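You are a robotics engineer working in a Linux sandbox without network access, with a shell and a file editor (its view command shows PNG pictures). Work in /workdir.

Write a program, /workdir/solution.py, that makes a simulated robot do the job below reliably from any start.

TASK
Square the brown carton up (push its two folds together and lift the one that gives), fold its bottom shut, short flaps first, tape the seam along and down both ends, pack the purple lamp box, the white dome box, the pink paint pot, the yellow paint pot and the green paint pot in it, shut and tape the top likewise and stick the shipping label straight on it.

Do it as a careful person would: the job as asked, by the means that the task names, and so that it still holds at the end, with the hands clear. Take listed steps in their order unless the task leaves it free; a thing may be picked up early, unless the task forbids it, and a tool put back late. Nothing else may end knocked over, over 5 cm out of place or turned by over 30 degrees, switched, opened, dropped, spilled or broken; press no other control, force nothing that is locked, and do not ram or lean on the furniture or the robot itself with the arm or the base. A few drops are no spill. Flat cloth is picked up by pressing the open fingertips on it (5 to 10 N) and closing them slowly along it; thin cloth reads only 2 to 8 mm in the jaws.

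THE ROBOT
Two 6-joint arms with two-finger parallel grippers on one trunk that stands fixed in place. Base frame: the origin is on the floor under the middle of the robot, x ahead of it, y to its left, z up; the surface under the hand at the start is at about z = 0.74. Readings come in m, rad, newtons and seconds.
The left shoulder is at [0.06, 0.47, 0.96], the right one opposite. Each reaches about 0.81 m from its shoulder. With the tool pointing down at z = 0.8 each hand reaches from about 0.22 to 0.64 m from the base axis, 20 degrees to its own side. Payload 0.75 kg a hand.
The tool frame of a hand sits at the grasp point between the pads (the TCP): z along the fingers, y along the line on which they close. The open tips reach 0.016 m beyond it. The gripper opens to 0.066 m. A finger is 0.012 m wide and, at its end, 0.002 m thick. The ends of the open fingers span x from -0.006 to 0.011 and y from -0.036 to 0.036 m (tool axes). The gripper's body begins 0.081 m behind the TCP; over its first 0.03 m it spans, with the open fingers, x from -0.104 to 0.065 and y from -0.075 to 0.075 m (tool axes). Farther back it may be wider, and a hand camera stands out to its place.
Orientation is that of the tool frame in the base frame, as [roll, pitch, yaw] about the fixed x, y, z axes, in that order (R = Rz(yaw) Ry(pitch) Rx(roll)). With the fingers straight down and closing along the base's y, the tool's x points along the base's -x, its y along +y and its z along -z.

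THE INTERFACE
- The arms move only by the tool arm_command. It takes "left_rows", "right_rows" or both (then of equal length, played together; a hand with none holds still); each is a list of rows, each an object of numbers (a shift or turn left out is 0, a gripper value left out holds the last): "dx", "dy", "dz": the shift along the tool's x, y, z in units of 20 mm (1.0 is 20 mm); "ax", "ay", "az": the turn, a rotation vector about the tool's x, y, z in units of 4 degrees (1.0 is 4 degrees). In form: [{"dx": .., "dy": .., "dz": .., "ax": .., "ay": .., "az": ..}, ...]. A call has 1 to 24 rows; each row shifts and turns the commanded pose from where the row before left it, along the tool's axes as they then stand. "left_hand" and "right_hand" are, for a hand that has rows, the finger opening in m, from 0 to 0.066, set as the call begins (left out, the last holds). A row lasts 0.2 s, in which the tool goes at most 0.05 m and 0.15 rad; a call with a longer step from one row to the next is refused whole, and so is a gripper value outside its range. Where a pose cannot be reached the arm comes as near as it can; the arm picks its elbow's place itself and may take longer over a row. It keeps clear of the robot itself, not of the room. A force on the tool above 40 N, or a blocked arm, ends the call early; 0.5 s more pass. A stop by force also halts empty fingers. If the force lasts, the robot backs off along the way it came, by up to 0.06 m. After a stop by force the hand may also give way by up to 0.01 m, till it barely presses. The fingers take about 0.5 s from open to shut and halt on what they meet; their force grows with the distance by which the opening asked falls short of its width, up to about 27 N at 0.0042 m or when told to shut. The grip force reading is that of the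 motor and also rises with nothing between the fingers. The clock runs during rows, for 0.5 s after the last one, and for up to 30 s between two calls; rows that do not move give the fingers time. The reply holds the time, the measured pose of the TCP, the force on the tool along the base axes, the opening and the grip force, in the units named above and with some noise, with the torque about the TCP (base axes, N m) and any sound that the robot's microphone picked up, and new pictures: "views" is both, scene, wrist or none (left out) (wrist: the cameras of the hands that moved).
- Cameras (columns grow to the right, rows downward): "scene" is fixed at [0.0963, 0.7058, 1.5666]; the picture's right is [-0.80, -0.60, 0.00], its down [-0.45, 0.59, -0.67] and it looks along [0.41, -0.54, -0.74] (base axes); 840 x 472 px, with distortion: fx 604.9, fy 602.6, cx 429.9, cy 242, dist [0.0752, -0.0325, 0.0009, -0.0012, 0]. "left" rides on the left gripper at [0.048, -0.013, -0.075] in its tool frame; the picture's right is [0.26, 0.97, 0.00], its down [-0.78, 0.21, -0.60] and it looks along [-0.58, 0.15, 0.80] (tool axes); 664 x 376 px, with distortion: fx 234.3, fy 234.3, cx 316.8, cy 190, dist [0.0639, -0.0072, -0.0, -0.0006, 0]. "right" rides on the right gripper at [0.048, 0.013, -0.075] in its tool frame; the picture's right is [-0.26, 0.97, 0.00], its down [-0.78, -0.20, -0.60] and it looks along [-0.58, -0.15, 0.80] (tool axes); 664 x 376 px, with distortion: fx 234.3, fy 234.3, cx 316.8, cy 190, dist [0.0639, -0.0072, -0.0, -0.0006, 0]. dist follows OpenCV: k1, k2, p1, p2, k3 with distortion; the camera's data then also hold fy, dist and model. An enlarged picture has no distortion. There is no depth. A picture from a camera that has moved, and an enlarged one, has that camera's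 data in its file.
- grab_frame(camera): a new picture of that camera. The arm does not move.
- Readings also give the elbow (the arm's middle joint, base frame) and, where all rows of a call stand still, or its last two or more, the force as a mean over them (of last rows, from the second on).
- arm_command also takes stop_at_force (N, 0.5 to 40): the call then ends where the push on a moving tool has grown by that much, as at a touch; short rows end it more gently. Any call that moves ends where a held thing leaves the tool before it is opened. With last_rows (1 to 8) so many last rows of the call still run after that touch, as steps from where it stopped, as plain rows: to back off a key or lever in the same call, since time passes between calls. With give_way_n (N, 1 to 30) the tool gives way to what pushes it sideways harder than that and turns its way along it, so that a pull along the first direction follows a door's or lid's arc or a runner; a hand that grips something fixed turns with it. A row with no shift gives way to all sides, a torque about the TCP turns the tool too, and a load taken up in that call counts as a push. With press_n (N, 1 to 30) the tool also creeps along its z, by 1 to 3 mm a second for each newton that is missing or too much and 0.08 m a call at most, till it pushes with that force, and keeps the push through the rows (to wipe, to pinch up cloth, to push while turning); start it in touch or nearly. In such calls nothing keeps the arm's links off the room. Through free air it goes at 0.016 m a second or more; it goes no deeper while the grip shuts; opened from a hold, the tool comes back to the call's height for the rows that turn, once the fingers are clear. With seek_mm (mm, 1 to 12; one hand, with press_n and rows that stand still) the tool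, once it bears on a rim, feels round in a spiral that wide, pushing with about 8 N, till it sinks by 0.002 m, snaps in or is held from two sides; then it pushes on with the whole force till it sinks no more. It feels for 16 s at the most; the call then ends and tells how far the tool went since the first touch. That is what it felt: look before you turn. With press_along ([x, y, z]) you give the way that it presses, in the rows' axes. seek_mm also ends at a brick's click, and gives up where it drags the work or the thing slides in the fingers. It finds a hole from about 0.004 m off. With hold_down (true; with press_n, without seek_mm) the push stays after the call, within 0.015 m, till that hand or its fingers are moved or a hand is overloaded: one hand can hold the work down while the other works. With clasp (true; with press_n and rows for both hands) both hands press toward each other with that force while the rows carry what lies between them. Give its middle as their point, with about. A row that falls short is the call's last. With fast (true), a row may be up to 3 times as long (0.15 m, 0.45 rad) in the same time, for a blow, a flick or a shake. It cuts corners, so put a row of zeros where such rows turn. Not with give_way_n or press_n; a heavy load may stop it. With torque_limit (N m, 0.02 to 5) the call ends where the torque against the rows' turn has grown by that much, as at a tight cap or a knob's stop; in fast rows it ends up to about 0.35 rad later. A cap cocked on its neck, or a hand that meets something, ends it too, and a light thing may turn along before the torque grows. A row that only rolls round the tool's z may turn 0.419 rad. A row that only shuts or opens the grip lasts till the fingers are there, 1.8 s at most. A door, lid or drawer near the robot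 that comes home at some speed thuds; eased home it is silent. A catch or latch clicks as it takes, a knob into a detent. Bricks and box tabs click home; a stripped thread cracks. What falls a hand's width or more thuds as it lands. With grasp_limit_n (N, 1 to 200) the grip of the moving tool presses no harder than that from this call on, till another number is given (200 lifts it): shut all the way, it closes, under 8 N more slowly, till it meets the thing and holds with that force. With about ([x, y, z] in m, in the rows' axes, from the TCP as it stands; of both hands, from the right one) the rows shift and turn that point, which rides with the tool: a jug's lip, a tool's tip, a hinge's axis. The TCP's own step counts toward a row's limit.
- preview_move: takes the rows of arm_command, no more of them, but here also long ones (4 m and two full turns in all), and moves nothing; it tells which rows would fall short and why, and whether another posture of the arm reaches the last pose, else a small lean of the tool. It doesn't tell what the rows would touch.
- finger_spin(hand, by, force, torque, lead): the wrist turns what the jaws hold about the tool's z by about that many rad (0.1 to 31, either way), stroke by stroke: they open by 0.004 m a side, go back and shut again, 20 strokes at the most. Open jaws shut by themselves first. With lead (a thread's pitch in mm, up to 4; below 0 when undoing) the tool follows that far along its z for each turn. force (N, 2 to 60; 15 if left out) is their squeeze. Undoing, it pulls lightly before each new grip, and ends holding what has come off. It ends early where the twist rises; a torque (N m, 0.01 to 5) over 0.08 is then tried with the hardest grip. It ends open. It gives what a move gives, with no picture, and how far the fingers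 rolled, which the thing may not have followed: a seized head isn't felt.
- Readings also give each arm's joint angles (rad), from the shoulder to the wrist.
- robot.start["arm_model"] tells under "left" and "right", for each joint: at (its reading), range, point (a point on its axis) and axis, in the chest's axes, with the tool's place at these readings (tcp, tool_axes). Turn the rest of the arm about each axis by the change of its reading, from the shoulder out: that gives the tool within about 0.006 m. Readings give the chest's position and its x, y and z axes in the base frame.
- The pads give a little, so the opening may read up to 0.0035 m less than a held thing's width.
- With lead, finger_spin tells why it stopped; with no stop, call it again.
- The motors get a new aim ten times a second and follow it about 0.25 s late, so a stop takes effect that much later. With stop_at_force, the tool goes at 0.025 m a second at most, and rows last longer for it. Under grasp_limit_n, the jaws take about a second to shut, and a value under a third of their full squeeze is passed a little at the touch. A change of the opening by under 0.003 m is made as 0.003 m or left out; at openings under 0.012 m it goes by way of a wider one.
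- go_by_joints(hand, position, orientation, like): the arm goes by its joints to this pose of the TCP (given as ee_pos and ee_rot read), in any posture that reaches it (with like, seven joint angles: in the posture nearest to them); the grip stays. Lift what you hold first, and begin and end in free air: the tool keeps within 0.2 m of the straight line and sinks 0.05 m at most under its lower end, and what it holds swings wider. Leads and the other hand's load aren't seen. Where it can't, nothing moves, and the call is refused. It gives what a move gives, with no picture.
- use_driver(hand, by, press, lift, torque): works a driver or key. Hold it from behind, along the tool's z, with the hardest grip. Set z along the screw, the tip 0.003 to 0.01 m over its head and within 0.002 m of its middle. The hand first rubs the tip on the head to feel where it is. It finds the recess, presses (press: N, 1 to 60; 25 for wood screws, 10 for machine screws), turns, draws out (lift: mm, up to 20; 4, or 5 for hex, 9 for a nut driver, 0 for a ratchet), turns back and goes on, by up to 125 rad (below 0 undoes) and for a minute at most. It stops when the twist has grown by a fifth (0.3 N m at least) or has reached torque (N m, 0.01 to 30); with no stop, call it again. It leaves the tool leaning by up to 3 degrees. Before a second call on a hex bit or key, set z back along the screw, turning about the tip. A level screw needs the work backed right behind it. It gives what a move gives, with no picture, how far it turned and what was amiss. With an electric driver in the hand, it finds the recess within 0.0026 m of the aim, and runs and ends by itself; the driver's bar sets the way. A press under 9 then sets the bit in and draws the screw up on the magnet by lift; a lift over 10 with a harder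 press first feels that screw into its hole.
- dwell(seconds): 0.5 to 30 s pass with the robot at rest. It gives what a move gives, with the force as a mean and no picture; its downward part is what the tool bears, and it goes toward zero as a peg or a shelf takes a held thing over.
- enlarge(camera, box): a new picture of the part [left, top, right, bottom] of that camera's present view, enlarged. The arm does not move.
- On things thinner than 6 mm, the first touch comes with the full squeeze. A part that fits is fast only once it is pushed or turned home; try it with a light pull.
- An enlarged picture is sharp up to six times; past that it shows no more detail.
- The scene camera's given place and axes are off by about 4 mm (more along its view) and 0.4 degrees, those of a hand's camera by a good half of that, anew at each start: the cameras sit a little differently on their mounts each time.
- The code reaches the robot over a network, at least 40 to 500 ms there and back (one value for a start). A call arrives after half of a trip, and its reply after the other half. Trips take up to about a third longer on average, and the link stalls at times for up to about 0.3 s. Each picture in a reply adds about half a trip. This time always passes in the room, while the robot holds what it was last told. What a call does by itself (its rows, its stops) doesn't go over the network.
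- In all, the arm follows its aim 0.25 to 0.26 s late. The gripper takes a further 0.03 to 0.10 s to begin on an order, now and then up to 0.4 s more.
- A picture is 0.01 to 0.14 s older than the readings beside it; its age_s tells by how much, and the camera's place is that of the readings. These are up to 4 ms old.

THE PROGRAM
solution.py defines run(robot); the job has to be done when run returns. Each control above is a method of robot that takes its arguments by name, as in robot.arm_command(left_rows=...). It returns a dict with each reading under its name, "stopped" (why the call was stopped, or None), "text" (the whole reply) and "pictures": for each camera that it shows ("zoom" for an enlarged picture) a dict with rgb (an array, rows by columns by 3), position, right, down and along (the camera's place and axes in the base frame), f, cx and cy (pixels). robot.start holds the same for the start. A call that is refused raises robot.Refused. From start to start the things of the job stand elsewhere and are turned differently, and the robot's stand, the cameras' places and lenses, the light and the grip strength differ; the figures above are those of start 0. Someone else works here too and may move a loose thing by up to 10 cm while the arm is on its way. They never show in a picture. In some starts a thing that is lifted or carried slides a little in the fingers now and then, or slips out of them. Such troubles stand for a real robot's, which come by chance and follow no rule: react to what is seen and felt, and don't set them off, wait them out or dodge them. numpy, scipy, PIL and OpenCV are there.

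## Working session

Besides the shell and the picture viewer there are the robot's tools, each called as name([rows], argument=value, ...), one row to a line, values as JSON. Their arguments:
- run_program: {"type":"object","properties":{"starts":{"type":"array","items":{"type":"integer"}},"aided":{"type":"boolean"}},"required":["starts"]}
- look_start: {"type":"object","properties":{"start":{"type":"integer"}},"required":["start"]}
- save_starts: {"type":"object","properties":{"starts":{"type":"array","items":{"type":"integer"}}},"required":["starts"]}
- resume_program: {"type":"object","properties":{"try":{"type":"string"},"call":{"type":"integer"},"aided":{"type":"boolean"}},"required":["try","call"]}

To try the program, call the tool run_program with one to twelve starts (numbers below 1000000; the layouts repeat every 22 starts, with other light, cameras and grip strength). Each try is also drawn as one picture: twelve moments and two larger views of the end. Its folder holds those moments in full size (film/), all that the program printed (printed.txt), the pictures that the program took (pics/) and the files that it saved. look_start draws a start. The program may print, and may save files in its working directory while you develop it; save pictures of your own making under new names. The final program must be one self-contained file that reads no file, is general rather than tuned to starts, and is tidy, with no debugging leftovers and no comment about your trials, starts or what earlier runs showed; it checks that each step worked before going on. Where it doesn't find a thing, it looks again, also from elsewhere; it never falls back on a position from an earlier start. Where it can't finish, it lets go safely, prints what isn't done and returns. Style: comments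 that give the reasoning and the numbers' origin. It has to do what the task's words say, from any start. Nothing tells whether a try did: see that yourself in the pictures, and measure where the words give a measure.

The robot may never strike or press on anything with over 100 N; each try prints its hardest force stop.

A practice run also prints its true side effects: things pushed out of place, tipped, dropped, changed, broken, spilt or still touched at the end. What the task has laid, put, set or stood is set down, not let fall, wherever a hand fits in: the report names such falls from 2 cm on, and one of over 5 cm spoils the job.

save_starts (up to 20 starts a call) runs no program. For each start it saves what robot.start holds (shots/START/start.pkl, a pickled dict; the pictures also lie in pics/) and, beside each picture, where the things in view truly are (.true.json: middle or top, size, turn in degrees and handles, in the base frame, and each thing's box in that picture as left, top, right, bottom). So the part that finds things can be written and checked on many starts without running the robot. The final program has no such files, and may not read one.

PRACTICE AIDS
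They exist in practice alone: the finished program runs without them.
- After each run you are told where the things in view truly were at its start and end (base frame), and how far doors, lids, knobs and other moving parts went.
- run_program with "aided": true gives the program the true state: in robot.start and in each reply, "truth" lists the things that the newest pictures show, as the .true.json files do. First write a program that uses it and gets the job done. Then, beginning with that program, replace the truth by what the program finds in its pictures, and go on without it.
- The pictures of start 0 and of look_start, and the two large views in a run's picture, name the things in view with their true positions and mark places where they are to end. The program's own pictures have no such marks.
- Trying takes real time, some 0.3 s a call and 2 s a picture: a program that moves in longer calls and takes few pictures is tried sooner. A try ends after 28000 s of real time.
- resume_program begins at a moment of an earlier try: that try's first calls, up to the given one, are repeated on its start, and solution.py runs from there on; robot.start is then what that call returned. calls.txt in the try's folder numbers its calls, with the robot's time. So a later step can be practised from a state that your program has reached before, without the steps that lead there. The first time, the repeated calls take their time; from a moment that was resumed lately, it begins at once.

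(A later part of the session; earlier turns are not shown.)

```bash
cd /workdir; cat src/f_see.py src/g_cell.py
```

```text
# ---------------------------------------------------------- finding things
# A thing is known by the colour and the outline of its top. Sizes (mm) are measured on pictures.

SIZES = {"lamp": (105, 36, 32), "dome": (52, 52, 40), "pink": (46, 46, 40), "yellow": (46, 46, 40),
         "green": (46, 46, 40), "label": (76, 114, 0)}
HEIGHTS = {"gun": 0.029, "label": 0.075, **{name: SIZES[name][2] / 2000 for name in ("lamp", "dome", "pink", "yellow", "green")}}
SYMMETRY = {"lamp": 180, "dome": 90, "pink": 10, "yellow": 10, "green": 10, "label": 180, "gun": 360}
# Hue (degrees), how far it may be off, and the least saturation. The other things are white.
COLOURS = {"pink": (-23, 14, 0.3), "yellow": (48, 9, 0.42), "green": (136, 25, 0.24), "lamp": (270, 22, 0.16), "gun": (2, 9, 0.25)}


def rectangle(x, y, top, drop):
    """An outline as rows of point, outward direction and the depth of the side below it."""
    rows = []
    for out in (X, Y, -X, -Y):
        along = np.cross(Z, out)
        half = vec(np.ptp(x), np.ptp(y), 0) / 2000
        length = abs(along @ half) - 0.004
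        for t in np.linspace(-length, length, int(length / 0.004) + 3):
            rows.append(np.r_[vec(np.mean(x), np.mean(y), top) / 1000 + out * half + along * t, out, drop / 1000])
    return np.array(rows)


def circle(x, y, top, radius, angles=np.arange(0, 360, 15)):
    out = turn(Z, angles) @ X
    return np.c_[(vec(x, y, top) + out * radius) / 1000, out, np.zeros(len(out))]


OUTLINES = {name: rectangle((-a / 2, a / 2), (-b / 2, b / 2), c / 2, c) for name, (a, b, c) in SIZES.items()}
OUTLINES.update({pot: circle(0, 0, 20, 16.5) for pot in ("pink", "yellow", "green")})
OUTLINES["gun"] = np.r_[rectangle((-153, -23.5), (-28.5, -6), 16, 42), circle(35, 9.3, 26, 35.5)]
ANCHORS = {"gun": vec(-0.088, -0.017, 0)}        # the gun's coloured patch is its handle


def likeness(view, name):
    """A picture that steps up by about 1 from the surroundings to a thing's colour."""
    rgb = cv2.GaussianBlur(view.rgb.astype(np.float32) / 255, (0, 0), 0.7)
    if name not in COLOURS:
        return np.log(np.maximum(rgb.min(2), 0.2)) / 0.4
    hue, spread, least = COLOURS[name]
    h, s, v = cv2.split(cv2.cvtColor(rgb, cv2.COLOR_RGB2HSV))
    near = (spread - np.abs((h - hue + 180) % 360 - 180)) / 4
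    return 1.5 * np.clip(np.min([near + 0.5, (s - least) / 0.16 + 0.5, (v - 0.18) / 0.1], axis=0), 0, 1)


def patches(view, name, image, height):
    """The middles of the patches in a picture that could be this thing, with its middle at that height."""
    top, found = height + OUTLINES[name][0, 2], []
    area = 0.003 if name == "gun" else np.prod(np.ptp(OUTLINES[name][:, :2], axis=0))
    for level in [0.7] if name in COLOURS else np.log([0.8, 0.62, 0.48]) / 0.4:
        mask = cv2.morphologyEx((image > level).astype(np.uint8), cv2.MORPH_OPEN, np.ones((2, 2)))
        for contour in cv2.findContours(mask, cv2.RETR_EXTERNAL, cv2.CHAIN_APPROX_SIMPLE)[0]:
            hull = cv2.convexHull(contour)[:, 0]
            if len(hull) > 3 and (view.rays(hull)[:, 2] < -0.1).all():
                (x, y), sides, _ = cv2.minAreaRect(view.at_height(hull, top)[:, :2].astype(np.float32))
                if (0.3 < np.prod(sides) / area < 4 and 0.19 < x < 0.8 and abs(y) < 0.8
                        and all(np.hypot(x - p[0], y - p[1]) > 0.01 for p in found)):
                    found.append(vec(x, y, height))
    return found


def contrast(view, image, outline, poses, width):
    """For each pose, how much of the outline has the colour just within it and not just without."""
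    points, out = poses[:, None](outline[:, :3]), apply(poses.R[:, None], outline[:, 3:6])
    # A side that faces the camera may have the colour too, so there the thing ends at the side's foot.
    faced = ((view.pose.p - points) * out).sum(-1) > 0
    inner, outer = (view.sample(image, view.project(p.reshape(-1, 3))).reshape(faced.shape) for p in (
        points - out * width, points + out * width - Z * (faced * outline[:, 6])[..., None]))
    return np.tanh(np.nan_to_num(inner - outer)).mean(1)


def fit_thing(view, image, name, middle):
    """The pose near this middle at which the thing's outline fits best, and how well (0 to 1)."""
    outline, anchor = OUTLINES[name], ANCHORS.get(name, np.zeros(3))
    pixel = np.linalg.norm(middle - view.pose.p) / view.focal[0]
    yaw, yaws = 0.0, np.arange(0, SYMMETRY[name], 6.0) if SYMMETRY[name] > 10 else np.zeros(1)
    for step in (0.005, 0.002, 0.001, 0.0005):
        dx, dy, turns = grid(np.arange(-3, 4) * step, np.arange(-3, 4) * step, yaw + yaws)
        poses = Pose(middle + np.c_[dx, dy, 0 * dx], turn(Z, turns))
        best = contrast(view, image, outline, poses * Pose(-anchor), max(step, pixel)).argmax()
        middle, yaw, yaws = poses.p[best], turns[best], np.arange(-3, 4) * step * 300 * (len(yaws) > 1)
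    if name == "label":
        yaw = yaw % 180 - 180         # its free end, along its -y, is the one toward the robot
    pose = Pose(middle, turn(Z, yaw)) * Pose(-anchor)
    return contrast(view, image, outline, pose[None], max(0.002, 1.5 * pixel))[0], pose


def find_thing(name, views, last=None):
    """The thing's pose from the view that shows it best, or None. It is likelier to be near its last pose."""
    best, height = (0.5, None), last.p[2] if last else TABLE + HEIGHTS[name]
    for view in views:
        image = likeness(view, name)
        for middle in patches(view, name, image, height) + ([last(ANCHORS.get(name, np.zeros(3)))] if last else []):
            fit, pose = fit_thing(view, image, name, middle)
            best = max(best, (fit - (last.gap(pose)[0] if last else 0), pose), key=lambda found: found[0])
    if last and best[1]:
        alike = best[1] * Pose(R=turn(Z, np.arange(0, 360, SYMMETRY[name])))
        return alike[np.argmax(alike.R[:, :, 0] @ last.R[:, 0])]
    return best[1]


def find_notice(views):
    """The foot of the instruction sheet that stands at the back of the table: 420 mm of white edge."""
    edge = np.array([(0, y, 0, -1, 0, 0, 0) for y in np.linspace(-0.205, 0.205, 30)])
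    x, y, yaw = grid(np.arange(0.55, 0.95, 0.005), np.arange(-0.2, 0.21, 0.02), np.arange(-20, 21, 2))
    poses = Pose(np.c_[x, y, 0 * x + TABLE], turn(Z, yaw))
    fits = np.max([contrast(view, likeness(view, "notice"), edge, poses, 0.005) for view in views], axis=0)
    return poses[fits.argmax()] if fits.max() > 0.5 else None


# ------------------------------------------------------- finding the carton

class Silhouette:
    """A view's card-coloured pixels, redrawn as a small picture without distortion round a point."""
    SIZE, FIELD = 256, 0.3            # pixels, and metres to either side of that point

    def __init__(self, view, middle, arms):
        self.eye = Pose(view.pose.p, axes_zy(middle - view.pose.p, -Z))
        self.focal = self.SIZE / 2 * np.linalg.norm(middle - view.pose.p) / self.FIELD
        row, column = grid(*[(np.arange(self.SIZE) - self.SIZE / 2) / self.focal] * 2)
        uv = view.project(self.eye(np.c_[column, row, 0 * row + 1])).reshape(self.SIZE, self.SIZE, 2).astype(np.float32)
        # Card in deep shade cannot be told from the arms, and where an arm is the card may be hidden.
        layers = np.dstack([(brownness(view.rgb) - 0.25) / 0.4, (view.rgb.max(2) - 45.0) / 20]).clip(0, 1).astype(np.float32)
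        self.card, lit = cv2.split(cv2.remap(cv2.GaussianBlur(layers, (0, 0), 0.4 * view.focal[0] / self.focal), uv, None, cv2.INTER_LINEAR))
        front = [slab for slab in arms if np.linalg.norm(slab.pose.p - self.eye.p) < np.linalg.norm(middle - self.eye.p) + 0.15]
        self.known = cv2.erode(lit, np.ones((3, 3))) * np.maximum(self.card, cv2.dilate(self.draw(front), np.ones((5, 5))) == 0)

    def draw(self, slabs, fine=3):
        picture = np.zeros((self.SIZE * fine,) * 2, np.uint8)
        for corners in self.eye.inv()(np.array([slab.corners() for slab in slabs]).reshape(-1, 8, 3)):
            if corners[:, 2].min() > 0.02:
                uv = (corners[:, :2] / corners[:, 2:] * self.focal + self.SIZE / 2 + 0.5) * fine - 0.5
                cv2.fillConvexPoly(picture, cv2.convexHull(np.rint(uv * 16).astype(np.int32)), 255, cv2.LINE_8, 4)
        return cv2.resize(picture, (self.SIZE,) * 2, interpolation=cv2.INTER_AREA).astype(np.float32) / 255

    def misfit(self, slabs, blur):
        difference = cv2.GaussianBlur(((self.draw(slabs) - self.card) * self.known).astype(np.float32), (0, 0), blur)
        return difference[::int(blur), ::int(blur)].ravel() * int(blur)

    def disagreement(self, carton):
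        """The area where the carton is drawn on no card, or card is left over beside it, as a share of its own."""
        drawn = self.draw(carton.slabs())
        near = cv2.dilate(drawn, np.ones((21, 21))) * self.known
        return (np.abs(drawn - self.card) * near).sum() / ((drawn * self.known).sum() + 1)


def fit_carton(carton, silhouette):
    """Slide, turn and shear the carton, and swing its long upper flaps, till it covers just the card in the picture."""
    def varied(x):
        pose = carton.pose.turned(Z, x[2], carton.middle.p).shifted((x[0] / 1000, x[1] / 1000, 0))
        return Carton(pose, carton.opened + x[3] * shears, carton.flaps).folded(
            {flap: carton.flaps[flap] + angle for flap, angle in zip(free, x[4:])})

    def misfit(x, blur):
        return silhouette.misfit(varied(x).slabs(), blur)

    free = [(wall, carton.end_up) for wall in LONG_WALLS if carton.stands and carton.flaps[wall, carton.end_up] != 90]
    shears = carton.opened > FLAT and not carton.shut
    x, steps = np.zeros(4 + len(free)), np.r_[2, 2, 0.8, 1, [2] * len(free)]
    stiffness = np.r_[0.001, 0.001, 0.003, 0.1, [0.02] * len(free)]       # a weak pull toward what is expected
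    for blur in (12, 12, 8, 8, 5, 0, 3, 3, 1.5, 1.5):
        if not blur:
            # A flap that is far from where it should be gives no slope to follow, so each is tried all round.
            for k, flap in enumerate(free, 4):
                tries = np.r_[x[k], np.arange(-70, 100, 15) - carton.flaps[flap]]
                x[k] = min(tries, key=lambda a: np.sum(misfit(np.r_[x[:k], a, x[k + 1:]], 3) ** 2) + stiffness[k] * a * a)
            continue
        now = misfit(x, blur)
        slopes = np.array([misfit(x + step, blur) - misfit(x - step, blur) for step in np.diag(steps)]) / (2 * steps[:, None])
        held = stiffness + (np.arange(len(x)) > 2) * 100 * (blur > 5)
        x -= np.linalg.solve(slopes @ slopes.T + np.diag(held), slopes @ now + stiffness * x)
    return varied(x)


def seek_carton(carton, silhouette):
    """Guesses for a carton that is not as it was left: tipped a quarter turn, swung, sheared and slid."""
    guesses, score = [], (2 * silhouette.card - 1) * silhouette.known
    for tip, yaw, opened in zip(*grid([0, -90, 90], np.arange(-60, 61, 20), [90] if carton.shut else [FLAT, 20, 45, 70, 90, 110])):
        guess = Carton(Pose(R=turn(Z, yaw) @ carton.pose.R @ turn(X, tip)), opened, carton.flaps)
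        if not carton.shut and max(guess.pose.R[2, 1], -guess.pose.R[2, 2]) < 0.7:
            continue                  # an open tube looks the same either way up
        lowest = min(slab.corners()[:, 2].min() for slab in guess.slabs())
        guess.pose = guess.pose.shifted((carton.middle.p - guess.middle.p) * [1, 1, 0] + Z * (TABLE - lowest))
        match = cv2.matchTemplate(np.pad(score, 56), silhouette.draw(guess.slabs()), cv2.TM_CCORR)
        row, column = np.array(np.unravel_index(match.argmax(), match.shape)) - 56
        ray = silhouette.eye.R @ vec(column, row, silhouette.focal)
        spot = silhouette.eye.p + ray * (carton.middle.p - silhouette.eye.p)[2] / ray[2]
        guess.pose = guess.pose.shifted(spot - carton.middle.p)
        guesses.append((match.max(), guess))
    return [guess for _, guess in sorted(guesses, key=lambda found: -found[0])[:6]]


# ------------------------------------------------------------ the work cell

ITEMS = ("lamp", "dome", "pink", "yellow", "green")

GUN = [block((-153, -22), (-29, -6), (-22, 18)), block((-17, 91), (-28, 46), (-29, 29)),
       block((0, 74), (-45, 63), (-29, 29)), block((-40, 95), (-47, 20), (-29, -25)),
       block((80, 122), (-56, 20), (-29, 27)), block((116, 152), (-66, -27), (-29, 27))]
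ROLLER, ROLLER_RADIUS = vec(0.140, -0.054, 0), 0.012
PARTS = {name: [Slab(Pose(), np.array(size) / 2000)] for name, size in SIZES.items()}
PARTS["gun"] = GUN
PARTS["feeder"] = [block((-60, 60), (-33, 85), (-75, -1))]       # in the frame of its label
PARTS["notice"] = [block((0, 100), (-215, 215), (0, 300), Pose(R=turn(Y, 15)))]
PARTS.update({pot: [Slab(Pose(R=turn(Z, a)), (0.023, 0.0095, 0.02)) for a in (0, 45, 90, 135)] for pot in ("pink", "yellow", "green")})


def placed(pose, slabs):
    return [Slab(pose * slab.pose, slab.half, slab.name) for slab in slabs]


def leanings(most=60, step=10, spin=15):
    """Tool axes that lean up to `most` degrees any way from straight down, at any roll."""
    a, b, roll = grid(np.arange(-most, most + 1, step), np.arange(-most, most + 1, step), np.arange(0, 360, spin))
    near = np.hypot(a, b) <= most
    return from_rotvec(np.radians(np.c_[a, b, 0 * a][near])) @ turn(Z, roll[near]) @ DOWN


def tip_at(point, R):
    return Pose(point - R @ TIP, R)


def touching(point, push, R, opening=0.0):
    """The tool's pose when the foremost corner of its fingertips just touches a face."""
    corner = 0.0055 * np.abs(R[..., 0] @ push) + (opening / 2 + 0.002) * np.abs(R[..., 1] @ push)
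    return tip_at(point - corner[..., None] * push, R)


def lookouts(hand):
    """Postures from which a hand's camera sees its side of the table."""
    side = vec(1, -SENSE[hand], 1)
    return [postures(hand, viewing(hand, p * side, target * side, roll))[0]
            for p, target, roll in (((0.36, 0.36, 1.0), (0.5, 0.38, TABLE), 0), ((0.42, 0.3, 1.02), (0.47, 0.5, TABLE), -70))]


# The fingers hold only with their ends, which must lie wholly on the flat of the handle, or the gun droops.
GUN_PINCH = vec(-0.035, -0.017, -0.007)
GUN_GRIP = tip_at(GUN_PINCH, turn(Y, -5) @ DOWN @ turn(Z, 180))


class Cell(Rig):
    """The robot with what it knows of the things round it."""

    def __init__(self, robot):
        super().__init__(robot)
        self.blank()

    def blank(self):
        self.things = {}
        self.packed = []
        self.carton = None
        self.room = list(ROOM)
        self.gun_held = GUN_GRIP.inv()
        self.heard = ""

    def obstacles(self, hand, without=(), other_arm=True):
        slabs = self.room + [slab for name, pose in self.things.items() if name not in without
                             for slab in placed(pose, PARTS[name])]
        if self.carton and "carton" not in without:
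            slabs = slabs + [slab for slab in self.carton.slabs() if slab.name not in without]
        if other_arm:
            other = self.left if hand == "right" else self.right
            slabs = slabs + self.sweep(other.hand, other.q, max(other.width, 0.02), other.load)
        return slabs

    @staticmethod
    def sweep(hand, q, opening, load=()):
        """The boxes that an arm fills at these postures."""
        shape = Shape.arm(hand, q, opening, load)
        return [Slab(Pose(p, R), half) for ps, Rs in zip(shape.p, shape.R) for p, R, half in zip(ps, Rs, shape.half)]

    def gaps(self, hand, slabs, opening, load=None, tips=0):
        """A function that tells how near an arm comes to these boxes, or to itself, at postures."""
        fixed, load = Shape.of(slabs), self.arms[hand].load if load is None else load

        def least(q):
            shape = Shape.arm(hand, q, opening, load, tips)
            return np.minimum(shape.gaps(fixed, 0.04), self_gaps(shape))
        return least

    def go(self, hand, q, opening=None, speed=0.2, spin=38, without=()):
        """Take an arm to a posture by a clear way."""
        arm = self.arms[hand]
        arm.trim = np.zeros(6)
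        gaps = self.gaps(hand, self.obstacles(hand, without), max(self.opening(hand), opening or 0))
        self.travel(hand, route(arm, q, gaps), speed=speed, spin=spin, widths={hand: opening})

    def resting(self, hand):
        """A raised posture in which the arm hides least of the table from the scene camera."""
        eye = self.scene.given.p
        table = np.stack(grid(np.arange(0.28, 0.66, 0.06), np.arange(-0.56, 0.57, 0.07), [TABLE]), -1)
        station = np.stack(grid(np.arange(0.24, 0.61, 0.06), np.arange(-0.18, 0.19, 0.06), [0.8, 1.0]), -1)

        def cost(q):
            slabs = self.sweep(hand, q, OPEN)
            hidden = np.any([slab.crossed(eye, np.r_[table, station], 0.01) for slab in slabs], axis=0)
            return hidden.sum() - 8 * q[0] - 5 * q[1] + 1000 * (min(slab.distance(eye[None])[0] for slab in slabs) < 0.12)
        return min((vec(waist, lean, 1.5 - lean, 0, 1.4, 0) for waist in np.arange(-1.4, 0.3, 0.2) for lean in (-0.3, -0.55, -0.8)), key=cost)

    def park(self, hand, opening=None):
        if np.abs(self.arms[hand].q - self.rests[hand]).max() > 0.2:
            self.go(hand, self.rests[hand], opening)

    def look_from(self, hand, q):
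        return self.view(hand, self.move(**{hand: q}, speed=0.2, hold=1, views="wrist")["pictures"][hand])

    def table_views(self):
        return [self.look("scene", block((220, 750), sorted((k * -40, k * 680)), (740, 800)).corners()) for k in (1, -1)]

    def survey(self):
        """Calibrate the arms on the flat carton and find everything on the table."""
        self.rests = {hand: self.resting(hand) for hand in HANDS}
        for hand in HANDS:
            self.jump(hand, self.arms[hand].q - [0, 0.02, 0, 0, 0, 0])
        for _ in range(3):
            self.move(self.rests["left"], self.rests["right"], speed=0.2)
            whole = self.look("scene")
            place = find_flat_carton(whole)
            if place is None:
                self.rests = {hand: q - [0.3, 0, 0, 0, 0, 0] for hand, q in self.rests.items()}
                continue
            middle = vec(*place[:2], TABLE + 0.01)
            views = [self.look("scene", Slab(Pose(middle), (0.2, 0.27, 0)).corners())]
            sides = [whole] + self.table_views()
            for hand in HANDS:
                views += [self.look_from(hand, q) for q in calibration_postures(self.arms[hand], middle)]
                sides += [self.look_from(hand, q) for q in lookouts(hand)]
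                self.move(**{hand: self.rests[hand]}, speed=0.2)
            reads = {hand: arm.q - arm.offset for hand, arm in self.arms.items()}
            calibration = Calibration(self, views, place)
            shares = calibration.fit((45, 30, 18, 10, 5, 3))
            calibration.views = views = views + sides
            calibration.use(calibration.x)
            found = {name: find_thing(name, views[::-1]) for name in OUTLINES}
            for name in ("pink", "yellow", "green", "dome", "label"):
                if found[name]:
                    fits = [(view, *fit_thing(view, likeness(view, name), name, found[name].p)) for view in views
                            if view.inside(view.project(found[name].p), 10).all()]
                    top = Z * OUTLINES[name][0, 2]
                    calibration.tie(found[name].p[2] + top[2], [(view, pose.p + top) for view, fit, pose in fits if fit > 0.78])
            log("ties", [len(seen) for _, seen in calibration.sightings], calibration.disagreement().std(), np.round(shares, 2))
            calibration.fit((3, 3))
            log("ties", calibration.disagreement().std(), np.round(calibration.x * calibration.SPREAD, 4))
            self.carton = calibration.use(calibration.x)
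            for hand, arm in self.arms.items():
                arm.q = reads[hand] + arm.offset
            self.views = views
            # All views agree on the carton unless it was moved meanwhile.
            if shares.min() > 0.25:
                break
        else:
            raise Trouble("the flat carton was not found")
        self.things = {"notice": notice for notice in [find_notice(sides)] if notice}
        for name in OUTLINES:
            self.things[name] = find_thing(name, sides) or find_thing(name, views) or self.search(name)
        self.things["feeder"] = self.things["label"]
        self.bound_table()

    def bound_table(self):
        """The table reaches at least as far toward the robot as the things that stand on it."""
        feet = [slab for name in (*ITEMS, "feeder") for slab in placed(self.things[name], PARTS[name])]
        self.edge = min([slab.corners()[:, 0].min() for slab in feet] + [slab.corners()[:, 0].min() + 0.015 for slab in self.carton.slabs()])

    def see_carton(self):
        """Measure the carton anew, with the angles of its long upper flaps once it stands."""
        view = self.look("scene", Slab(Pose(self.carton.middle.p), (0.26, 0.32, 0.14)).corners())
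        arms = [slab for hand in HANDS for slab in self.sweep(hand, self.joints(hand), self.opening(hand), self.arms[hand].load)]
        silhouette = Silhouette(view, self.carton.middle.p, arms)
        fits = [fit_carton(self.carton, silhouette)]
        # A good fit leaves 1 to 4 % in dispute.
        if silhouette.disagreement(fits[0]) > 0.055:
            fits += [fit_carton(guess, silhouette) for guess in seek_carton(self.carton, silhouette)]
        carton = min(fits, key=lambda fit: silhouette.disagreement(fit) + 0.02 * (fit is not fits[0]))
        if FLAT != carton.opened < 4.5:
            carton = fit_carton(Carton(carton.pose), silhouette)
        self.saw(view, silhouette, carton)
        if silhouette.disagreement(carton) > 0.1:
            raise Trouble("the carton is not as it should be")
        self.carton = carton

    def confirm_carton(self):
        """Make sure, just before touching it, that the carton is still where the hands were sent."""
        expected = self.carton
        self.see_carton()
        distance, angle = expected.middle.gap(self.carton.middle)
        if distance > 0.008 or angle > 3:
            raise Trouble("the carton was moved")
        self.carton = expected

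    def search(self, name, last=None):
        """Look for a thing from everywhere."""
        for hand in HANDS:
            self.park(hand)
        found = find_thing(name, self.table_views(), last)
        for hand in HANDS[::-1] if last and last.p[1] < 0 else HANDS:
            for q in lookouts(hand):
                if not found:
                    self.go(hand, q)
                    found = find_thing(name, [self.look(hand)], last)
            self.park(hand)
        if not found:
            raise Trouble(f"the {name} was not found")
        return found

    def see_thing(self, name, hand):
        """Measure a thing anew with the camera of the hand that is about to take it. Returns its shift."""
        last = self.things[name]
        seen = find_thing(name, [self.look(hand)], last)
        self.saw_thing(name, seen)
        self.things[name] = seen or self.search(name, last)
        distance, angle = last.gap(self.things[name])
        if not seen or distance > 0.01 or angle > 8:
            raise Trouble(f"the {name} was moved")
        return seen * last.inv()

    def look_round(self):
        """With the hands out of the way, see where the carton and the loose things are by now."""
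        for hand in HANDS:
            self.park(hand)
        self.see_carton()
        views = self.table_views()
        for name in OUTLINES:
            if name in self.things and name not in self.packed:
                last = self.things[name]
                seen = find_thing(name, views, last)
                self.saw_round(name, seen)
                if seen and last.gap(seen)[0] > 0.012:
                    self.things[name] = seen
        self.things["feeder"] = self.things.get("label", self.things["feeder"])

    def settle(self, hand):
        """Take out what the joints still lack of their aim."""
        arm = self.arms[hand]
        for _ in range(3):
            if self.at(hand).gap(arm.aim)[0] < 0.0015:
                break
            arm.trim = np.clip(arm.trim + 0.9 * (arm.q - self.joints(hand)), -0.03, 0.03)
            self.play({hand: [arm.q] * 2})

    def bears(self, hand):
        """The torque from outside on each joint, told by how far it is held off its aim."""
        return (self.joints(hand) - self.arms[hand].q) / GIVE
```

```bash
cd /workdir; cat src/h_carry.py src/p_job.py dev/dv.py solution.py dev/l.sh dev/s.sh dev/t_see.py dev/ed.py
```

```text
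# ------------------------------------------------------- moving the goods

WORK_SPACE = [block((200, 640), (-220, 250), (740, 800))]
# For each of the goods its place on the carton's floor and where it comes down (mm, along and across
# the seam), and its turns. The short flaps swing in to 54 mm from the middle while they are creased.
SLOTS = {"lamp": ((-36, -30), (-29, -20), (90,)), "dome": ((24, -57), (29, -47), (0,)), "pink": ((18, -6), (26, 6), (0,)),
         "yellow": ((26, 42), (29, 53), (0,)), "green": ((-27, 58), (-32, 54), (0,))}
GRIP_DEPTH = 0.013                # the fingertips go this far below a thing's top; higher up the fingers are thick


class Carrying(Cell):

    def plan_carry(self, name, goals, price, aside, leans):
        """The best hand, opening and grip to move a thing to one of these poses, and the tracks at both ends."""
        width, height = np.array(SIZES[name][1:]) / 1000
        spins = Pose(R=turn(Z, np.arange(0, 360, SYMMETRY[name])))
        which, spin = grid(np.arange(len(goals.p)), np.arange(len(spins.p)))
        picks, places, found = self.things[name] * spins, goals[which] * spins[spin], []
        for hand in HANDS:
            arm, others = self.arms[hand], self.obstacles(hand, [name], other_arm=False)
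            fingers, body = (self.gaps(hand, others, width + 0.006, tips=tips) for tips in (0, len(FINGER)))
            for lean, play in zip(*grid(leans, [0.02, 0.01])):
                grip, opening = tip_at(Z * (height / 2 - GRIP_DEPTH), turn(Y, lean) @ DOWN), min(width + play, OPEN)
                take, put, empty = picks * grip, places * grip, self.gaps(hand, others, opening, tips=1)
                try:
                    _, pick, one = best_track(arm, stack([take.shifted(Z * 0.06), take]), lambda q, k: crowding(empty(q), 0.001, 0.012))
                    _, place, two = best_track(arm, stack([put.shifted(aside + Z * up) for up in (self.headroom(), 0.04, 0)] + [put]),
                                               lambda q, k: crowding(fingers(q), -0.005, 0.004) / 3 + crowding(body(q), 0.002, 0.016),
                                               np.resize(price, len(goals.p))[which], near=pick[1])
                    found.append((one + two + (lean / 30) ** 2 - 200 * play, hand, opening, grip, pick, place))
                    log("  carry", name, hand, lean, round(one, 2), round(two, 2))
                except Trouble:
                    pass
        if not found:
            raise Trouble(f"neither hand can move the {name}")
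        return min(found, key=lambda f: f[0])[1:]

    def headroom(self):
        return 0.14 if self.carton.stands else 0.06

    def holds(self, hand, name, width):
        """Make sure that a thing of this width is in the jaws. The pads give by up to 3.5 mm."""
        if not -0.006 < self.opening(hand) - width < 0.004:
            raise Trouble(f"the {name} is not in the {hand} hand as it should be")

    def carry(self, name, goals, price=0.0, aside=np.zeros(3), leans=range(-40, 41, 10)):
        """Move a thing to the best of these poses; it comes down `aside` of it, and slides into it."""
        hand, opening, grip, pick, place = self.plan_carry(name, goals, price, aside, leans)
        arm, width = self.arms[hand], SIZES[name][1] / 1000
        self.park(OTHER[hand])
        self.go(hand, pick[0], opening)
        take = self.see_thing(name, hand) * forward(hand, pick[1])
        self.move(**{hand: take}, speed=0.08)
        self.settle(hand)
        self.grip(hand, 0.0)
        self.held(hand, name, "gripped")
        self.holds(hand, name, width)
        self.see_thing(name, hand)
        last = self.things.pop(name)
        arm.load, arm.weight = placed(grip.inv(), PARTS[name]), (0.6, TIP)
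        try:
            self.move(**{hand: take.shifted(Z * 0.06)}, speed=0.1)
            self.held(hand, name, "lifted")
            self.holds(hand, name, width)
            self.go(hand, place[0])
            self.held(hand, name, "over")
            self.holds(hand, name, width)
            goal = forward(hand, place[-1])
            self.move(**{hand: goal.shifted(aside + Z * 0.045)}, speed=0.1)
            self.settle(hand)
            self.move(**{hand: [goal.shifted(aside + Z * 0.007), goal.shifted(Z * 0.004), goal]}, speed=0.04)
            self.held(hand, name, "placed")
            self.holds(hand, name, width)
            last = goal * grip.inv()
        finally:
            self.things[name] = last
            arm.load, arm.weight = [], (0.0, TIP)
        self.grip(hand, width + 0.007)
        self.move(**{hand: [goal.shifted(Z * 0.05), forward(hand, place[0])]}, speed=0.1)
        return hand

    def clear(self, space):
        """Set aside those of the goods that stand in this space."""
        space = Shape.of([slab for slab in space if slab.corners()[:, 2].min() < TABLE + 0.06])

        def room(name, poses, others):
            parts = Shape.of(PARTS[name])
            return Shape(poses[:, None](parts.p), poses.R[:, None] @ parts.R, parts.half).gaps(others, 0.06)
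        for name in sorted(set(ITEMS) - set(self.packed), key=lambda name: -abs(self.things[name].p[1])):
            here = self.things[name]
            if room(name, here[None], space)[0] > 0.012:
                continue
            x, y, yaw = grid(np.arange(self.edge + 0.03, 0.62, 0.015), np.arange(0.2, 0.56, 0.015) * np.sign(here.p[1]),
                             np.arange(0, SYMMETRY[name], 30))
            spots = Pose(np.c_[x, y, 0 * x + here.p[2]], turn(Z, yaw))
            half = np.abs(spots.R[:, 0]) @ SIZES[name] / 2000
            price = (crowding(room(name, spots, space), 0.015, 0.03) + 4 * np.linalg.norm(spots.p - here.p, axis=1)
                     + crowding(room(name, spots, Shape.of(self.obstacles("left", (name, "carton"), other_arm=False)[1:])), 0.015, 0.055) / 3
                     + np.where(x - half > self.edge, 0, np.inf))
            best = np.argsort(price)[:6]
            log("clear", name, here.p, spots.p[best[0]], price[best[0]])
            self.carry(name, spots[best], price[best], leans=(-20, 0, 20))

    def pack(self, name):
        (x, y), way_down, yaws = SLOTS[name]
        deck, yaws = self.carton.deck, np.array(yaws)
        goals = deck * Pose((x / 1000, y / 1000, 2 * BOARD - 2 * DECK + SIZES[name][2] / 2000), turn(Z, yaws))
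        hand = self.carry(name, goals, ((yaws - yaws.mean()) / 10) ** 2, deck.R @ vec(*np.subtract(way_down, (x, y)), 0) / 1000)
        seen = find_thing(name, [self.look(hand)], self.things[name])
        self.saw_thing(name, seen)
        self.things[name] = seen or self.things[name]
        self.packed.append(name)


# ------------------------------------------------------------------ the job

class Job(Labelling):

    def withdraw(self):
        """Let go of everything safely and bring the hands clear."""
        for hand in HANDS:
            arm = self.arms[hand]
            if np.abs(arm.q - self.rests[hand]).max() < 0.2 or arm.load:
                continue
            here, arm.weight = self.at(hand), (0.0, TIP)
            self.grip(hand, min(self.opening(hand) + 0.012, OPEN))
            outward = [unit(Z * up - here.R[:, 2] * (1 - up)) for up in (0, 0.3, 0.6, 1)]
            gaps = self.gaps(hand, self.obstacles(hand), arm.width)
            try:
                track = best_track(arm, stack([here.shifted(np.array(outward) * way) for way in (0.02, 0.06)]),
                                   lambda q, k: 4 - 100 * gaps(q), near=50 * arm.q)[1]
                self.move(**{hand: forward(hand, track[-1])}, speed=0.06)
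            except Trouble:
                pass
        if self.right.load:
            self.move(right=self.at("right").shifted(Z * 0.05), speed=0.05)
            self.park("left")
            self.put_gun_back()

    def attempt(self, step, *arguments):
        """Do a step from a fresh look at the table; if it goes wrong, let go and begin it again."""
        for tries_left in (2, 1, 0):
            try:
                self.look_round()
                self.save(f"{step.__name__}{''.join(map(str, arguments))}_{self.carton.end_up * self.carton.stands}_{2 - tries_left}")
                if step != self.square:
                    self.clear(WORK_SPACE)
                return step(*arguments)
            except Trouble as trouble:
                print(f"Trouble: {trouble}.")
                self.trouble(trouble)
                self.withdraw()
                if not tries_left:
                    raise

    def steps(self):
        shutting = [(self.fold_short_flaps,), (self.fold_long_flaps,), (self.tape,)]
        return [(self.square,), (self.stand_up, -1), *shutting, (self.lay_down,), (self.stand_up, 1), (self.splay,),
                *[(self.pack, name) for name in ITEMS], *shutting, (self.label,)]
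# development helpers: loads the source parts into one namespace
import glob, os, pickle, builtins, time, json
for _f in sorted(glob.glob('/workdir/src/*.py')): exec(compile(open(_f).read(),_f,'exec'))
np.set_printoptions(precision=4,suppress=True,linewidth=200)
def log(*a):
    with open('log.txt','a') as f: builtins.print(*a,file=f)
SHORT={'brown carton':'C'}
class DevRig(Job):
    T={}
    def __init__(s,robot,state=None):
        s.T={}; s.n=0; s.track=[]
        for t in robot.start.get('truth') or []: s.T[t['name']]=t
        if state:
            st=pickle.load(open(state,'rb')); s.blank(); s.__dict__.update(st); s.robot=robot; SHOULDER.update(st.get('shoulder',{}))
            for a in s.arms.values():
                for k,v in Arm(a.hand).__dict__.items(): a.__dict__.setdefault(k,v)
            if 'edge' not in st: s.bound_table(); s.set_bias()
        else: Job.__init__(s,robot)
    def set_bias(s):
        if 'brown carton' in s.T: s.bias=(s.carton.slabs()[0].pose.p-s.T['brown carton']['centre'])*[1,1,0]
    def call(s,name,**a):
        r=Rig.call(s,name,**a); s.n+=1
        for t in r.get('truth') or []: t['n']=s.n; s.T[t['name']]=t
        if 'left_ee_pos' in r:
            with open('rec.pkl','ab') as f: pickle.dump([(h,None,s.read_joints(h),s.arms[h].q-s.arms[h].offset,s.arms[h].drive,s.arms[h].weight,r[h+'_force'],r[h+'_wrist_torque'],s.n) for h in HANDS if s.arms[h].sent is not None],f)
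            extra=[l for l in r['text'].split('\n') if not l.startswith(('stops so far','left_','right_','clock','chest','left joints','right joints'))]
            if extra or r['stopped']: log('   call',s.n,r['stopped'],extra)
        return r
    def save(s,name):
        d={k:v for k,v in s.__dict__.items() if k not in('robot','views','track')}; d['shoulder']=dict(SHOULDER); d['reply']={k:v for k,v in s.reply.items() if k!='pictures'}
        pickle.dump(d,open(f'c{s.n}.pkl','wb')); log('SAVED',name,'after call',s.n)
    def rep(s,tag='',hands=HANDS):
        o=f"[{tag}] n={s.n} t={s.reply['clock']}"
        for h in hands:
            p=s.at(h); a=s.arms[h].aim
            o+=f"\n   {h[0]} p={np.round(p.p,3)} e={np.round((p.p-a.p)*1000).astype(int)} a={np.round(np.degrees(rotvec(p.R@a.R.T)),1)} F={np.round(s.reply[h+'_force']).astype(int)} w={s.reply[h+'_width']} eq={np.round(np.degrees(s.joints(h)-s.arms[h].q),1)} q={np.round(s.joints(h),2)}"
        log(o)
    def car(s,tag=''):
        o=f'   CARTON {tag} n={s.n}:'
        t=s.T.get('brown carton')
        if t: o+=f"{'' if t.get('n')==s.n else ' (old)'} c={t['centre']} yaw={t['yaw']} tilt={t['tilt']}"
        for n,t in sorted(s.T.items(),key=lambda kv:kv[0].split()[-2:][::-1]+[kv[0]]):
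            if 'now' in t and t.get('n')==s.n:
                w=n.split()[2:]; o+=f" {w[0][0].upper()}{w[1][0]}={t['now']:.0f}"
        log(o)
    def true_carton(s):
        t=s.T['brown carton']; P={k[13:]:v for k,v in s.T.items() if k.startswith('brown carton ') and 'pivot' in v}
        fresh={k:v for k,v in P.items() if v.get('n')==t.get('n')}
        x=rot_z(np.radians(t['yaw']+180))[:,0]
        z=[-np.array(v['axis']) if False else np.array(v['axis']) for k,v in fresh.items() if k.endswith('wall')]
        return t,fresh
def loadview(path):
    c=json.load(open(path.replace('.png','.json'))); c['rgb']=cv2.imread(path)[:,:,::-1].copy(); return c
def show(ims,cols=2,scale=1.0,out='/workdir/v/m1.png'):
    h=max(i.shape[0] for i in ims); w=max(i.shape[1] for i in ims); rows=(len(ims)+cols-1)//cols
    M=np.zeros((h*rows,w*cols,3),np.uint8)
    for k,i in enumerate(ims): M[k//cols*h:k//cols*h+i.shape[0],k%cols*w:k%cols*w+i.shape[1]]=i
    cv2.imwrite(out,cv2.resize(M,None,fx=scale,fy=scale,interpolation=cv2.INTER_AREA)[:,:,::-1])
def dots(im,uv,col=(0,255,0),r=1):
    for p in uv:
        if np.all(np.abs(p)<3000): cv2.circle(im,(int(round(p[0]*4)),int(round(p[1]*4))),int(r*4),col,-1,cv2.LINE_AA,2)
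    return im
def tipped(p,R,tip=(0.004,0,0.016)): return Pose(np.array(p,float)-R@np.array(tip,float),R)
def snap(g,c=(0.47,0.03,0.83),r=(0.2,0.27,0.12)): return g.look('scene',Slab(Pose(c),r).corners())
def gunlog(g,tag=''):
    t=g.T['red tape gun']; p=g.at('right').inv()
    c=p(t['centre']); h=p(t['handles'][0])
    log(f"   GUN {tag} n={g.n}/{t['n']} c={t['centre']} yaw={t['yaw']} tilt={t['tilt']} in tool: c={np.round(c*1000)} h={np.round(h*1000)} w={g.opening('right')} ff={g.reply['right_finger_force']} F={np.round(g.reply['right_force'],1)} T={g.reply['right_wrist_torque']}",[k for k in t if k not in('name','centre','size','yaw','tilt','foot_top_z','handles','n')])
TIPC=vec(0.0045,0,0.016)
def touch(point,R,push,opening=0.0,depth=0.0):
    "tool pose whose tip's foremost corner touches the plane through point (push = direction into it)"
    push=unit(push); back=0.0055*abs(R[:,0]@push)+(opening/2+0.002)*abs(R[:,1]@push)
    return Pose(np.array(point,float)+push*(depth-back)-R@TIPC,R)
def tcarton(g):
    "centre frame of the tube from the truth: x along long wall, z toward top flaps"
    T={k[13:]:v for k,v in g.T.items() if k.startswith('brown carton ') and v.get('n')==g.n and 'pivot' in v}
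    return T
def parts(g):
    for k,v in sorted(tcarton(g).items()): log('      ',k,v['centre'],v['axis'],v['now'])
def reach(hand,*poses):
    for P in poses: builtins.print(hand,np.round(P.p,3),np.round(P.R[:,2],2),[np.round(q,2) for q in postures(hand,P)])
def swing(hand,a,b,point,n=12,arc=0.0):
    "wrist joints go straight from a to b while the tool-fixed point goes straight"
    pa,pb=forward(hand,a)(point),forward(hand,b)(point); out=[]; q=a.copy()
    for t in np.arange(1,n+1)/n:
        q=np.r_[q[:3],(a+(b-a)*t)[3:]]; goal=pa+(pb-pa)*t+Z*arc*np.sin(np.pi*t)
        for _ in range(8):
            P,ax,pt=chain(hand,q); p=P(point); J=np.cross(ax[:3],p-pt[:3]).T
            q[:3]+=np.clip(np.linalg.solve(J,goal-p),-0.2,0.2)
        out.append(q.copy())
    return out

def settle(g,hand,n=2):
    arm=g.arms[hand]
    for _ in range(n):
        arm.trim=arm.trim+(arm.q-g.joints(hand))*0.9; g.play({hand:[arm.q]*2})
def drawshape(im,view,shape,k=0,col=(0,255,0)):
    E=[(a,b) for a in range(8) for b in range(a) if bin(a^b).count('1')==1]
    for p,R,h in zip(shape.p[k],shape.R[k],shape.half):
        c=Slab(Pose(p,R),h).corners()
        for a,b in E:
            uv=view.project(np.linspace(c[a],c[b],6))
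            if np.abs(uv).max()<999: cv2.polylines(im,[np.round(uv*4).astype(np.int32)],False,col,1,cv2.LINE_AA,2)
    return im
NAMES={'lamp':'purple lamp box','dome':'white dome box','pink':'pink paint pot','yellow':'yellow paint pot','green':'green paint pot','feeder':'label feeder','label':'shipping label'}
def things_from_truth(g):
    for k,n in list(NAMES.items())+[('gun',n) for n in g.T if 'tape gun' in n]:
        if n in g.T and k!='feeder': t=g.T[n]; g.things[k]=Pose(t['centre'],turn(Z,t['yaw']))
def carton_from_truth(g):
    "fits the carton's frame to the true places of its parts; flaps that are not listed keep their angle"
    n=max(v.get('n',0) for k,v in g.T.items() if k.startswith('brown carton'))
    P={k[13:]:v for k,v in g.T.items() if k.startswith('brown carton ') and 'pivot' in v and v.get('n',0)==n}
    C=Carton(Pose(),g.carton.opened,g.carton.flaps)
    for k,v in P.items():
        w=k.split()
        if w[1]=='wall': C.opened=v['now'] if w[0]!='back' else 180-v['now']
        else: C.flaps[w[0],1 if w[1]=='top' else -1]=v['now']
    S={s.name:s for s in C.slabs()}; a=[]; b=[]
    for k,v in P.items():
        w=k.split(); e={'wall':0,'top':1,'bottom':-1}[w[1]]
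        a.append(S[w[0],e].pose.p); b.append(v['centre'])
        if e: a.append(C.flap(w[0],e)[0].p); b.append(v['pivot'])
    if g.T['brown carton'].get('n',0)==n: a.append(S['front',0].pose.p); b.append(g.T['brown carton']['centre'])
    a,b=np.array(a),np.array(b); R=Rotation.align_vectors(b-b.mean(0),a-a.mean(0))[0].as_matrix()
    C.pose=Pose(b.mean(0)-R@a.mean(0),R); return C
def _see(g,*a,**k):
    g.carton=carton_from_truth(g); things_from_truth(g); m=g.carton.middle
    log('   truth carton',np.round(m.p,4),'x',np.round(m.R[:,0],3),'z',np.round(m.R[:,2],3),g.carton.opened)
def _saw(g,view,sil,c):
    free=[(w,c.end_up) for w in LONG_WALLS] if c.stands else []
    pickle.dump(([view],g.carton,free,c,g.T,g.n,[sil]),open(f'see{g.n:03d}.pkl','wb'))
    o=f'   SAW n={g.n} d={sil.disagreement(c):.3f} moved={g.carton.middle.gap(c.middle)[0]*1000:.0f} mid={np.round(c.middle.p,3)} open={c.opened:.1f} '+' '.join(f'{k[0][0]}{k[1]}={c.flaps[k]:.0f}' for k in free)
    try:
        t=carton_from_truth(g); b=getattr(g,'bias',np.zeros(3)); o+=f' | err={np.round((c.middle.p-t.middle.p-b)*1000,1)} {np.round(np.degrees(rotvec(c.pose.R@t.pose.R.T)),1)} true open={t.opened:.0f} '+' '.join(f'{t.flaps[k]:.0f}' for k in free)
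    except Exception as e: o+=' no truth'
    log(o)
def _sawt(g,name,seen):
    t=truth_of(g,name) if g.T else None; b=getattr(g,'bias',np.zeros(3))
    log('   SAW',name,g.n,seen and np.round((seen.p-g.things[name].p)*1000,1),'err',seen and t and (np.round((seen.p-t.p-b)*1000,1),round((seen.gap(t)[1]+2)%SYMMETRY[name]-2,1)))
DevRig.saw=_saw; DevRig.saw_thing=_sawt
def _note(g,tag): g.rep(tag); g.car()
DevRig.note=_note
def roll(g,tag):
    G=g.carton.deck.inv()*g.at('right')*g.gun_held
    t=g.T['red tape gun']; c=g.at('right').inv()(t['centre'])
    log(f"  {tag} n={g.n} roller={np.round(G(ROLLER)*1000,1)} pitch={np.degrees(np.arctan2(G.R[2,0],-G.R[0,0])):.0f} t6={g.bears('right')[5]:.2f} F={np.round(g.reply['right_force']@g.carton.deck.R)} gunc={np.round((c-g.gun_held.p)*1000)} w={g.opening('right')} C={g.T['brown carton']['centre']} {g.T['brown carton']['yaw']}")
def gq(g,x,z,pitch,ang=0,f=0,near=None):
    q=g.right.solve(g.gun_on_deck(np.array(x),z,pitch)*g.gun_held.inv(),near)
    return g.right.pressing(q,-f*(g.carton.deck.R@vec(np.sin(np.radians(ang)),0,np.cos(np.radians(ang)))),g.gun_held(ROLLER))
def rolls(g,stops,speed=0.03,spin=15,hold=1):
    stops=np.array([g.last_stop]+list(stops),float); out=[]; q=g.right.q
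    for a,b in zip(stops,stops[1:]):
        n=int(np.max(np.abs(b-a)[:3]/(0.012,0.012,5)))+1
        for x,z,p,fx,fz in np.linspace(a,b,n+1)[1:]:
            q=g.right.solve(g.gun_on_deck(np.array(x),z,p)*g.gun_held.inv(),q)
            out.append(g.right.pressing(q,g.carton.deck.R@vec(fx,0,fz),g.gun_held(ROLLER)))
    g.last_stop=stops[-1]; g.move(right=out,speed=speed,spin=spin,hold=hold); roll(g,np.round(stops[-1],3))
    return (g.carton.deck.inv()*g.at('right')*g.gun_held)(ROLLER)
def gunsweep(g,stops):
    out=[]; q=g.right.q
    for x,z,p in stops:
        q=g.right.solve(g.gun_on_deck(np.array(x),z,p)*g.gun_held.inv(),q); s=Shape.arm('right',q,0.022,g.right.load)
        out+=[Slab(Pose(p,R),h) for p,R,h in zip(s.p[0],s.R[0],s.half)]
    return out

def guarded(f):
    import traceback
    def run(robot):
        try: f(robot)
        except Exception: log(traceback.format_exc()); builtins.print('EXC',traceback.format_exc().splitlines()[-1])
    return run
def truth_of(g,k):
    t=g.T.get(NAMES.get(k,'red tape gun')); return t and Pose(t['centre'],turn(Z,t['yaw']))

def _sawr(g,name,seen):
    t=truth_of(g,name) if g.T else None; b=getattr(g,'bias',np.zeros(3)); last=g.things[name]
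    if not seen or last.gap(seen)[0]>0.006 or (t and np.linalg.norm((t.p-last.p+b)[:2])>0.007):
        log('   ROUND',name,g.n,'moved',seen and np.round((seen.p-last.p)*1000),'true',t and np.round((t.p+b-last.p)*1000))
def _held(g,hand,name,tag):
    if name=='gun' and 'red tape gun' in g.T: return droop(g,tag)
    t=g.T.get(NAMES.get(name,'red tape gun')); b=getattr(g,'bias',np.zeros(3))
    if t: log(f"   HELD {name} {tag} n={g.n}/{t.get('n')} w={g.opening(hand)} in tool={np.round(g.at(hand).inv()(t['centre']+b)*1000)} tilt={t.get('tilt')} yaw={t['yaw']}"+(f" deck={np.round(g.carton.deck.inv()(t['centre']+b)*1000)}" if tag in('placed','laid','stuck') else ''))
def _trouble(g,e):
    import traceback
    log('TROUBLE',g.n,e,' '.join(f'{f.name}:{f.lineno}' for f in traceback.extract_tb(e.__traceback__)[1:])); g.note('trouble')
    if getattr(g,'halt',False): raise RuntimeError(str(e))
DevRig.saw_round=_sawr; DevRig.held=_held; DevRig.trouble=_trouble
def work(g,first=0,last=99):
    for k,st in list(enumerate(g.steps()))[first:last]:
        g.k=k; t0=time.process_time(); log(f'=== {k} {st[0].__name__}',*st[1:],'n',g.n,'clock',g.reply['clock']); g.attempt(*st)
    g.look_round(); g.save('end'); log('DONE',g.reply['clock'],'cpu',time.process_time())
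def droop(g,tag=''):
    t=g.T['red tape gun']; p=(g.at('right')*GUN_GRIP.inv()).inv(); b=getattr(g,'bias',np.zeros(3))
    c=p(t['centre']+b); h=p(t['handles'][0]+b); d=h-c
    log(f"   DROOP {tag} n={g.n}/{t['n']} t={g.reply['clock']} {np.degrees(np.arctan2(d[2],-d[0])):.1f} yaw {np.degrees(np.arctan2(-d[1],-d[0])):.1f} c={np.round(c*1000)} h={np.round(h*1000)} tilt={t['tilt']} w={g.opening('right')} ff={g.reply['right_finger_force']} model={np.round(np.degrees(rotvec((GUN_GRIP*g.gun_held).R)),1)}")
import sys; sys.path.insert(0,'/workdir/dev')
from dv import *
@guarded
def run(robot):
    g=DevRig(robot)
    g.survey(); g.set_bias(); log('bias',g.bias,g.edge); work(g)
#!/bin/bash
# compact log of a run (default: newest)
cd /workdir; R=${1:-$(ls -d runs/* | tail -1)}; echo $R $(date +%T)
sed 's/ eq=.*//; s/ a=\[[^]]*\]//; s/np.float64//g; s/array//g' $R/log.txt | grep -v '^  carry\|^  turn\|^  label\|^lay ' | cut -c1-${W:-170}
#!/bin/bash
# one-screen summary of runs: s.sh 070
cd /workdir; for R in runs/$1_*; do echo "## $R $(grep -c . $R/log.txt) $(grep '^===' $R/log.txt | tail -1) $(grep DONE $R/log.txt)"; awk '/^===/{s=$2" "$3} /TROUBLE|Error|ROUND/{print "   ["s"]",$0}' $R/log.txt | sed 's/np.float64//g' | cut -c1-${W:-170} | uniq | head -${N:-8}; done
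import sys; sys.path.insert(0,'/workdir/dev')
from dv import *
for f in sys.argv[1:]:
    views,prior,free,c,T,n,sil=pickle.load(open(f,'rb')); s=sil[0]
    t0=time.time(); k=fit_carton(prior,s); d=s.disagreement(k); o=f'{f[5:]} d={d:.3f} open={k.opened:.0f} stands={k.stands}'
    if d>0.06 or os.environ.get('ALL'):
        G=[fit_carton(g,s) for g in seek_carton(prior,s)]
        class Z0: pass
        z=Z0(); z.T=T; z.carton=c; t=carton_from_truth(z)
        o+=f' true {t.opened:.0f} '+str([(round(s.disagreement(g),3),int(g.stands),round(g.opened),round(g.middle.gap(t.middle)[0]*1000),round(g.middle.gap(t.middle)[1])) for g in sorted(G,key=s.disagreement)[:4]])+f' {time.time()-t0:.0f}s'
    print(o.replace('np.float32',''))
def sub(p,old,new,cnt=1):
    p='/workdir/'+p; s=open(p).read(); assert s.count(old)>=1,(p,old); open(p,'w').write(s.replace(old,new) if cnt==0 else s.replace(old,new,cnt))
def cut(p,a,b,new):
    p='/workdir/'+p; s=open(p).read(); i=s.index(a); j=s.index(b,i) if b else len(s); open(p,'w').write(s[:i]+new+s[j:])
```

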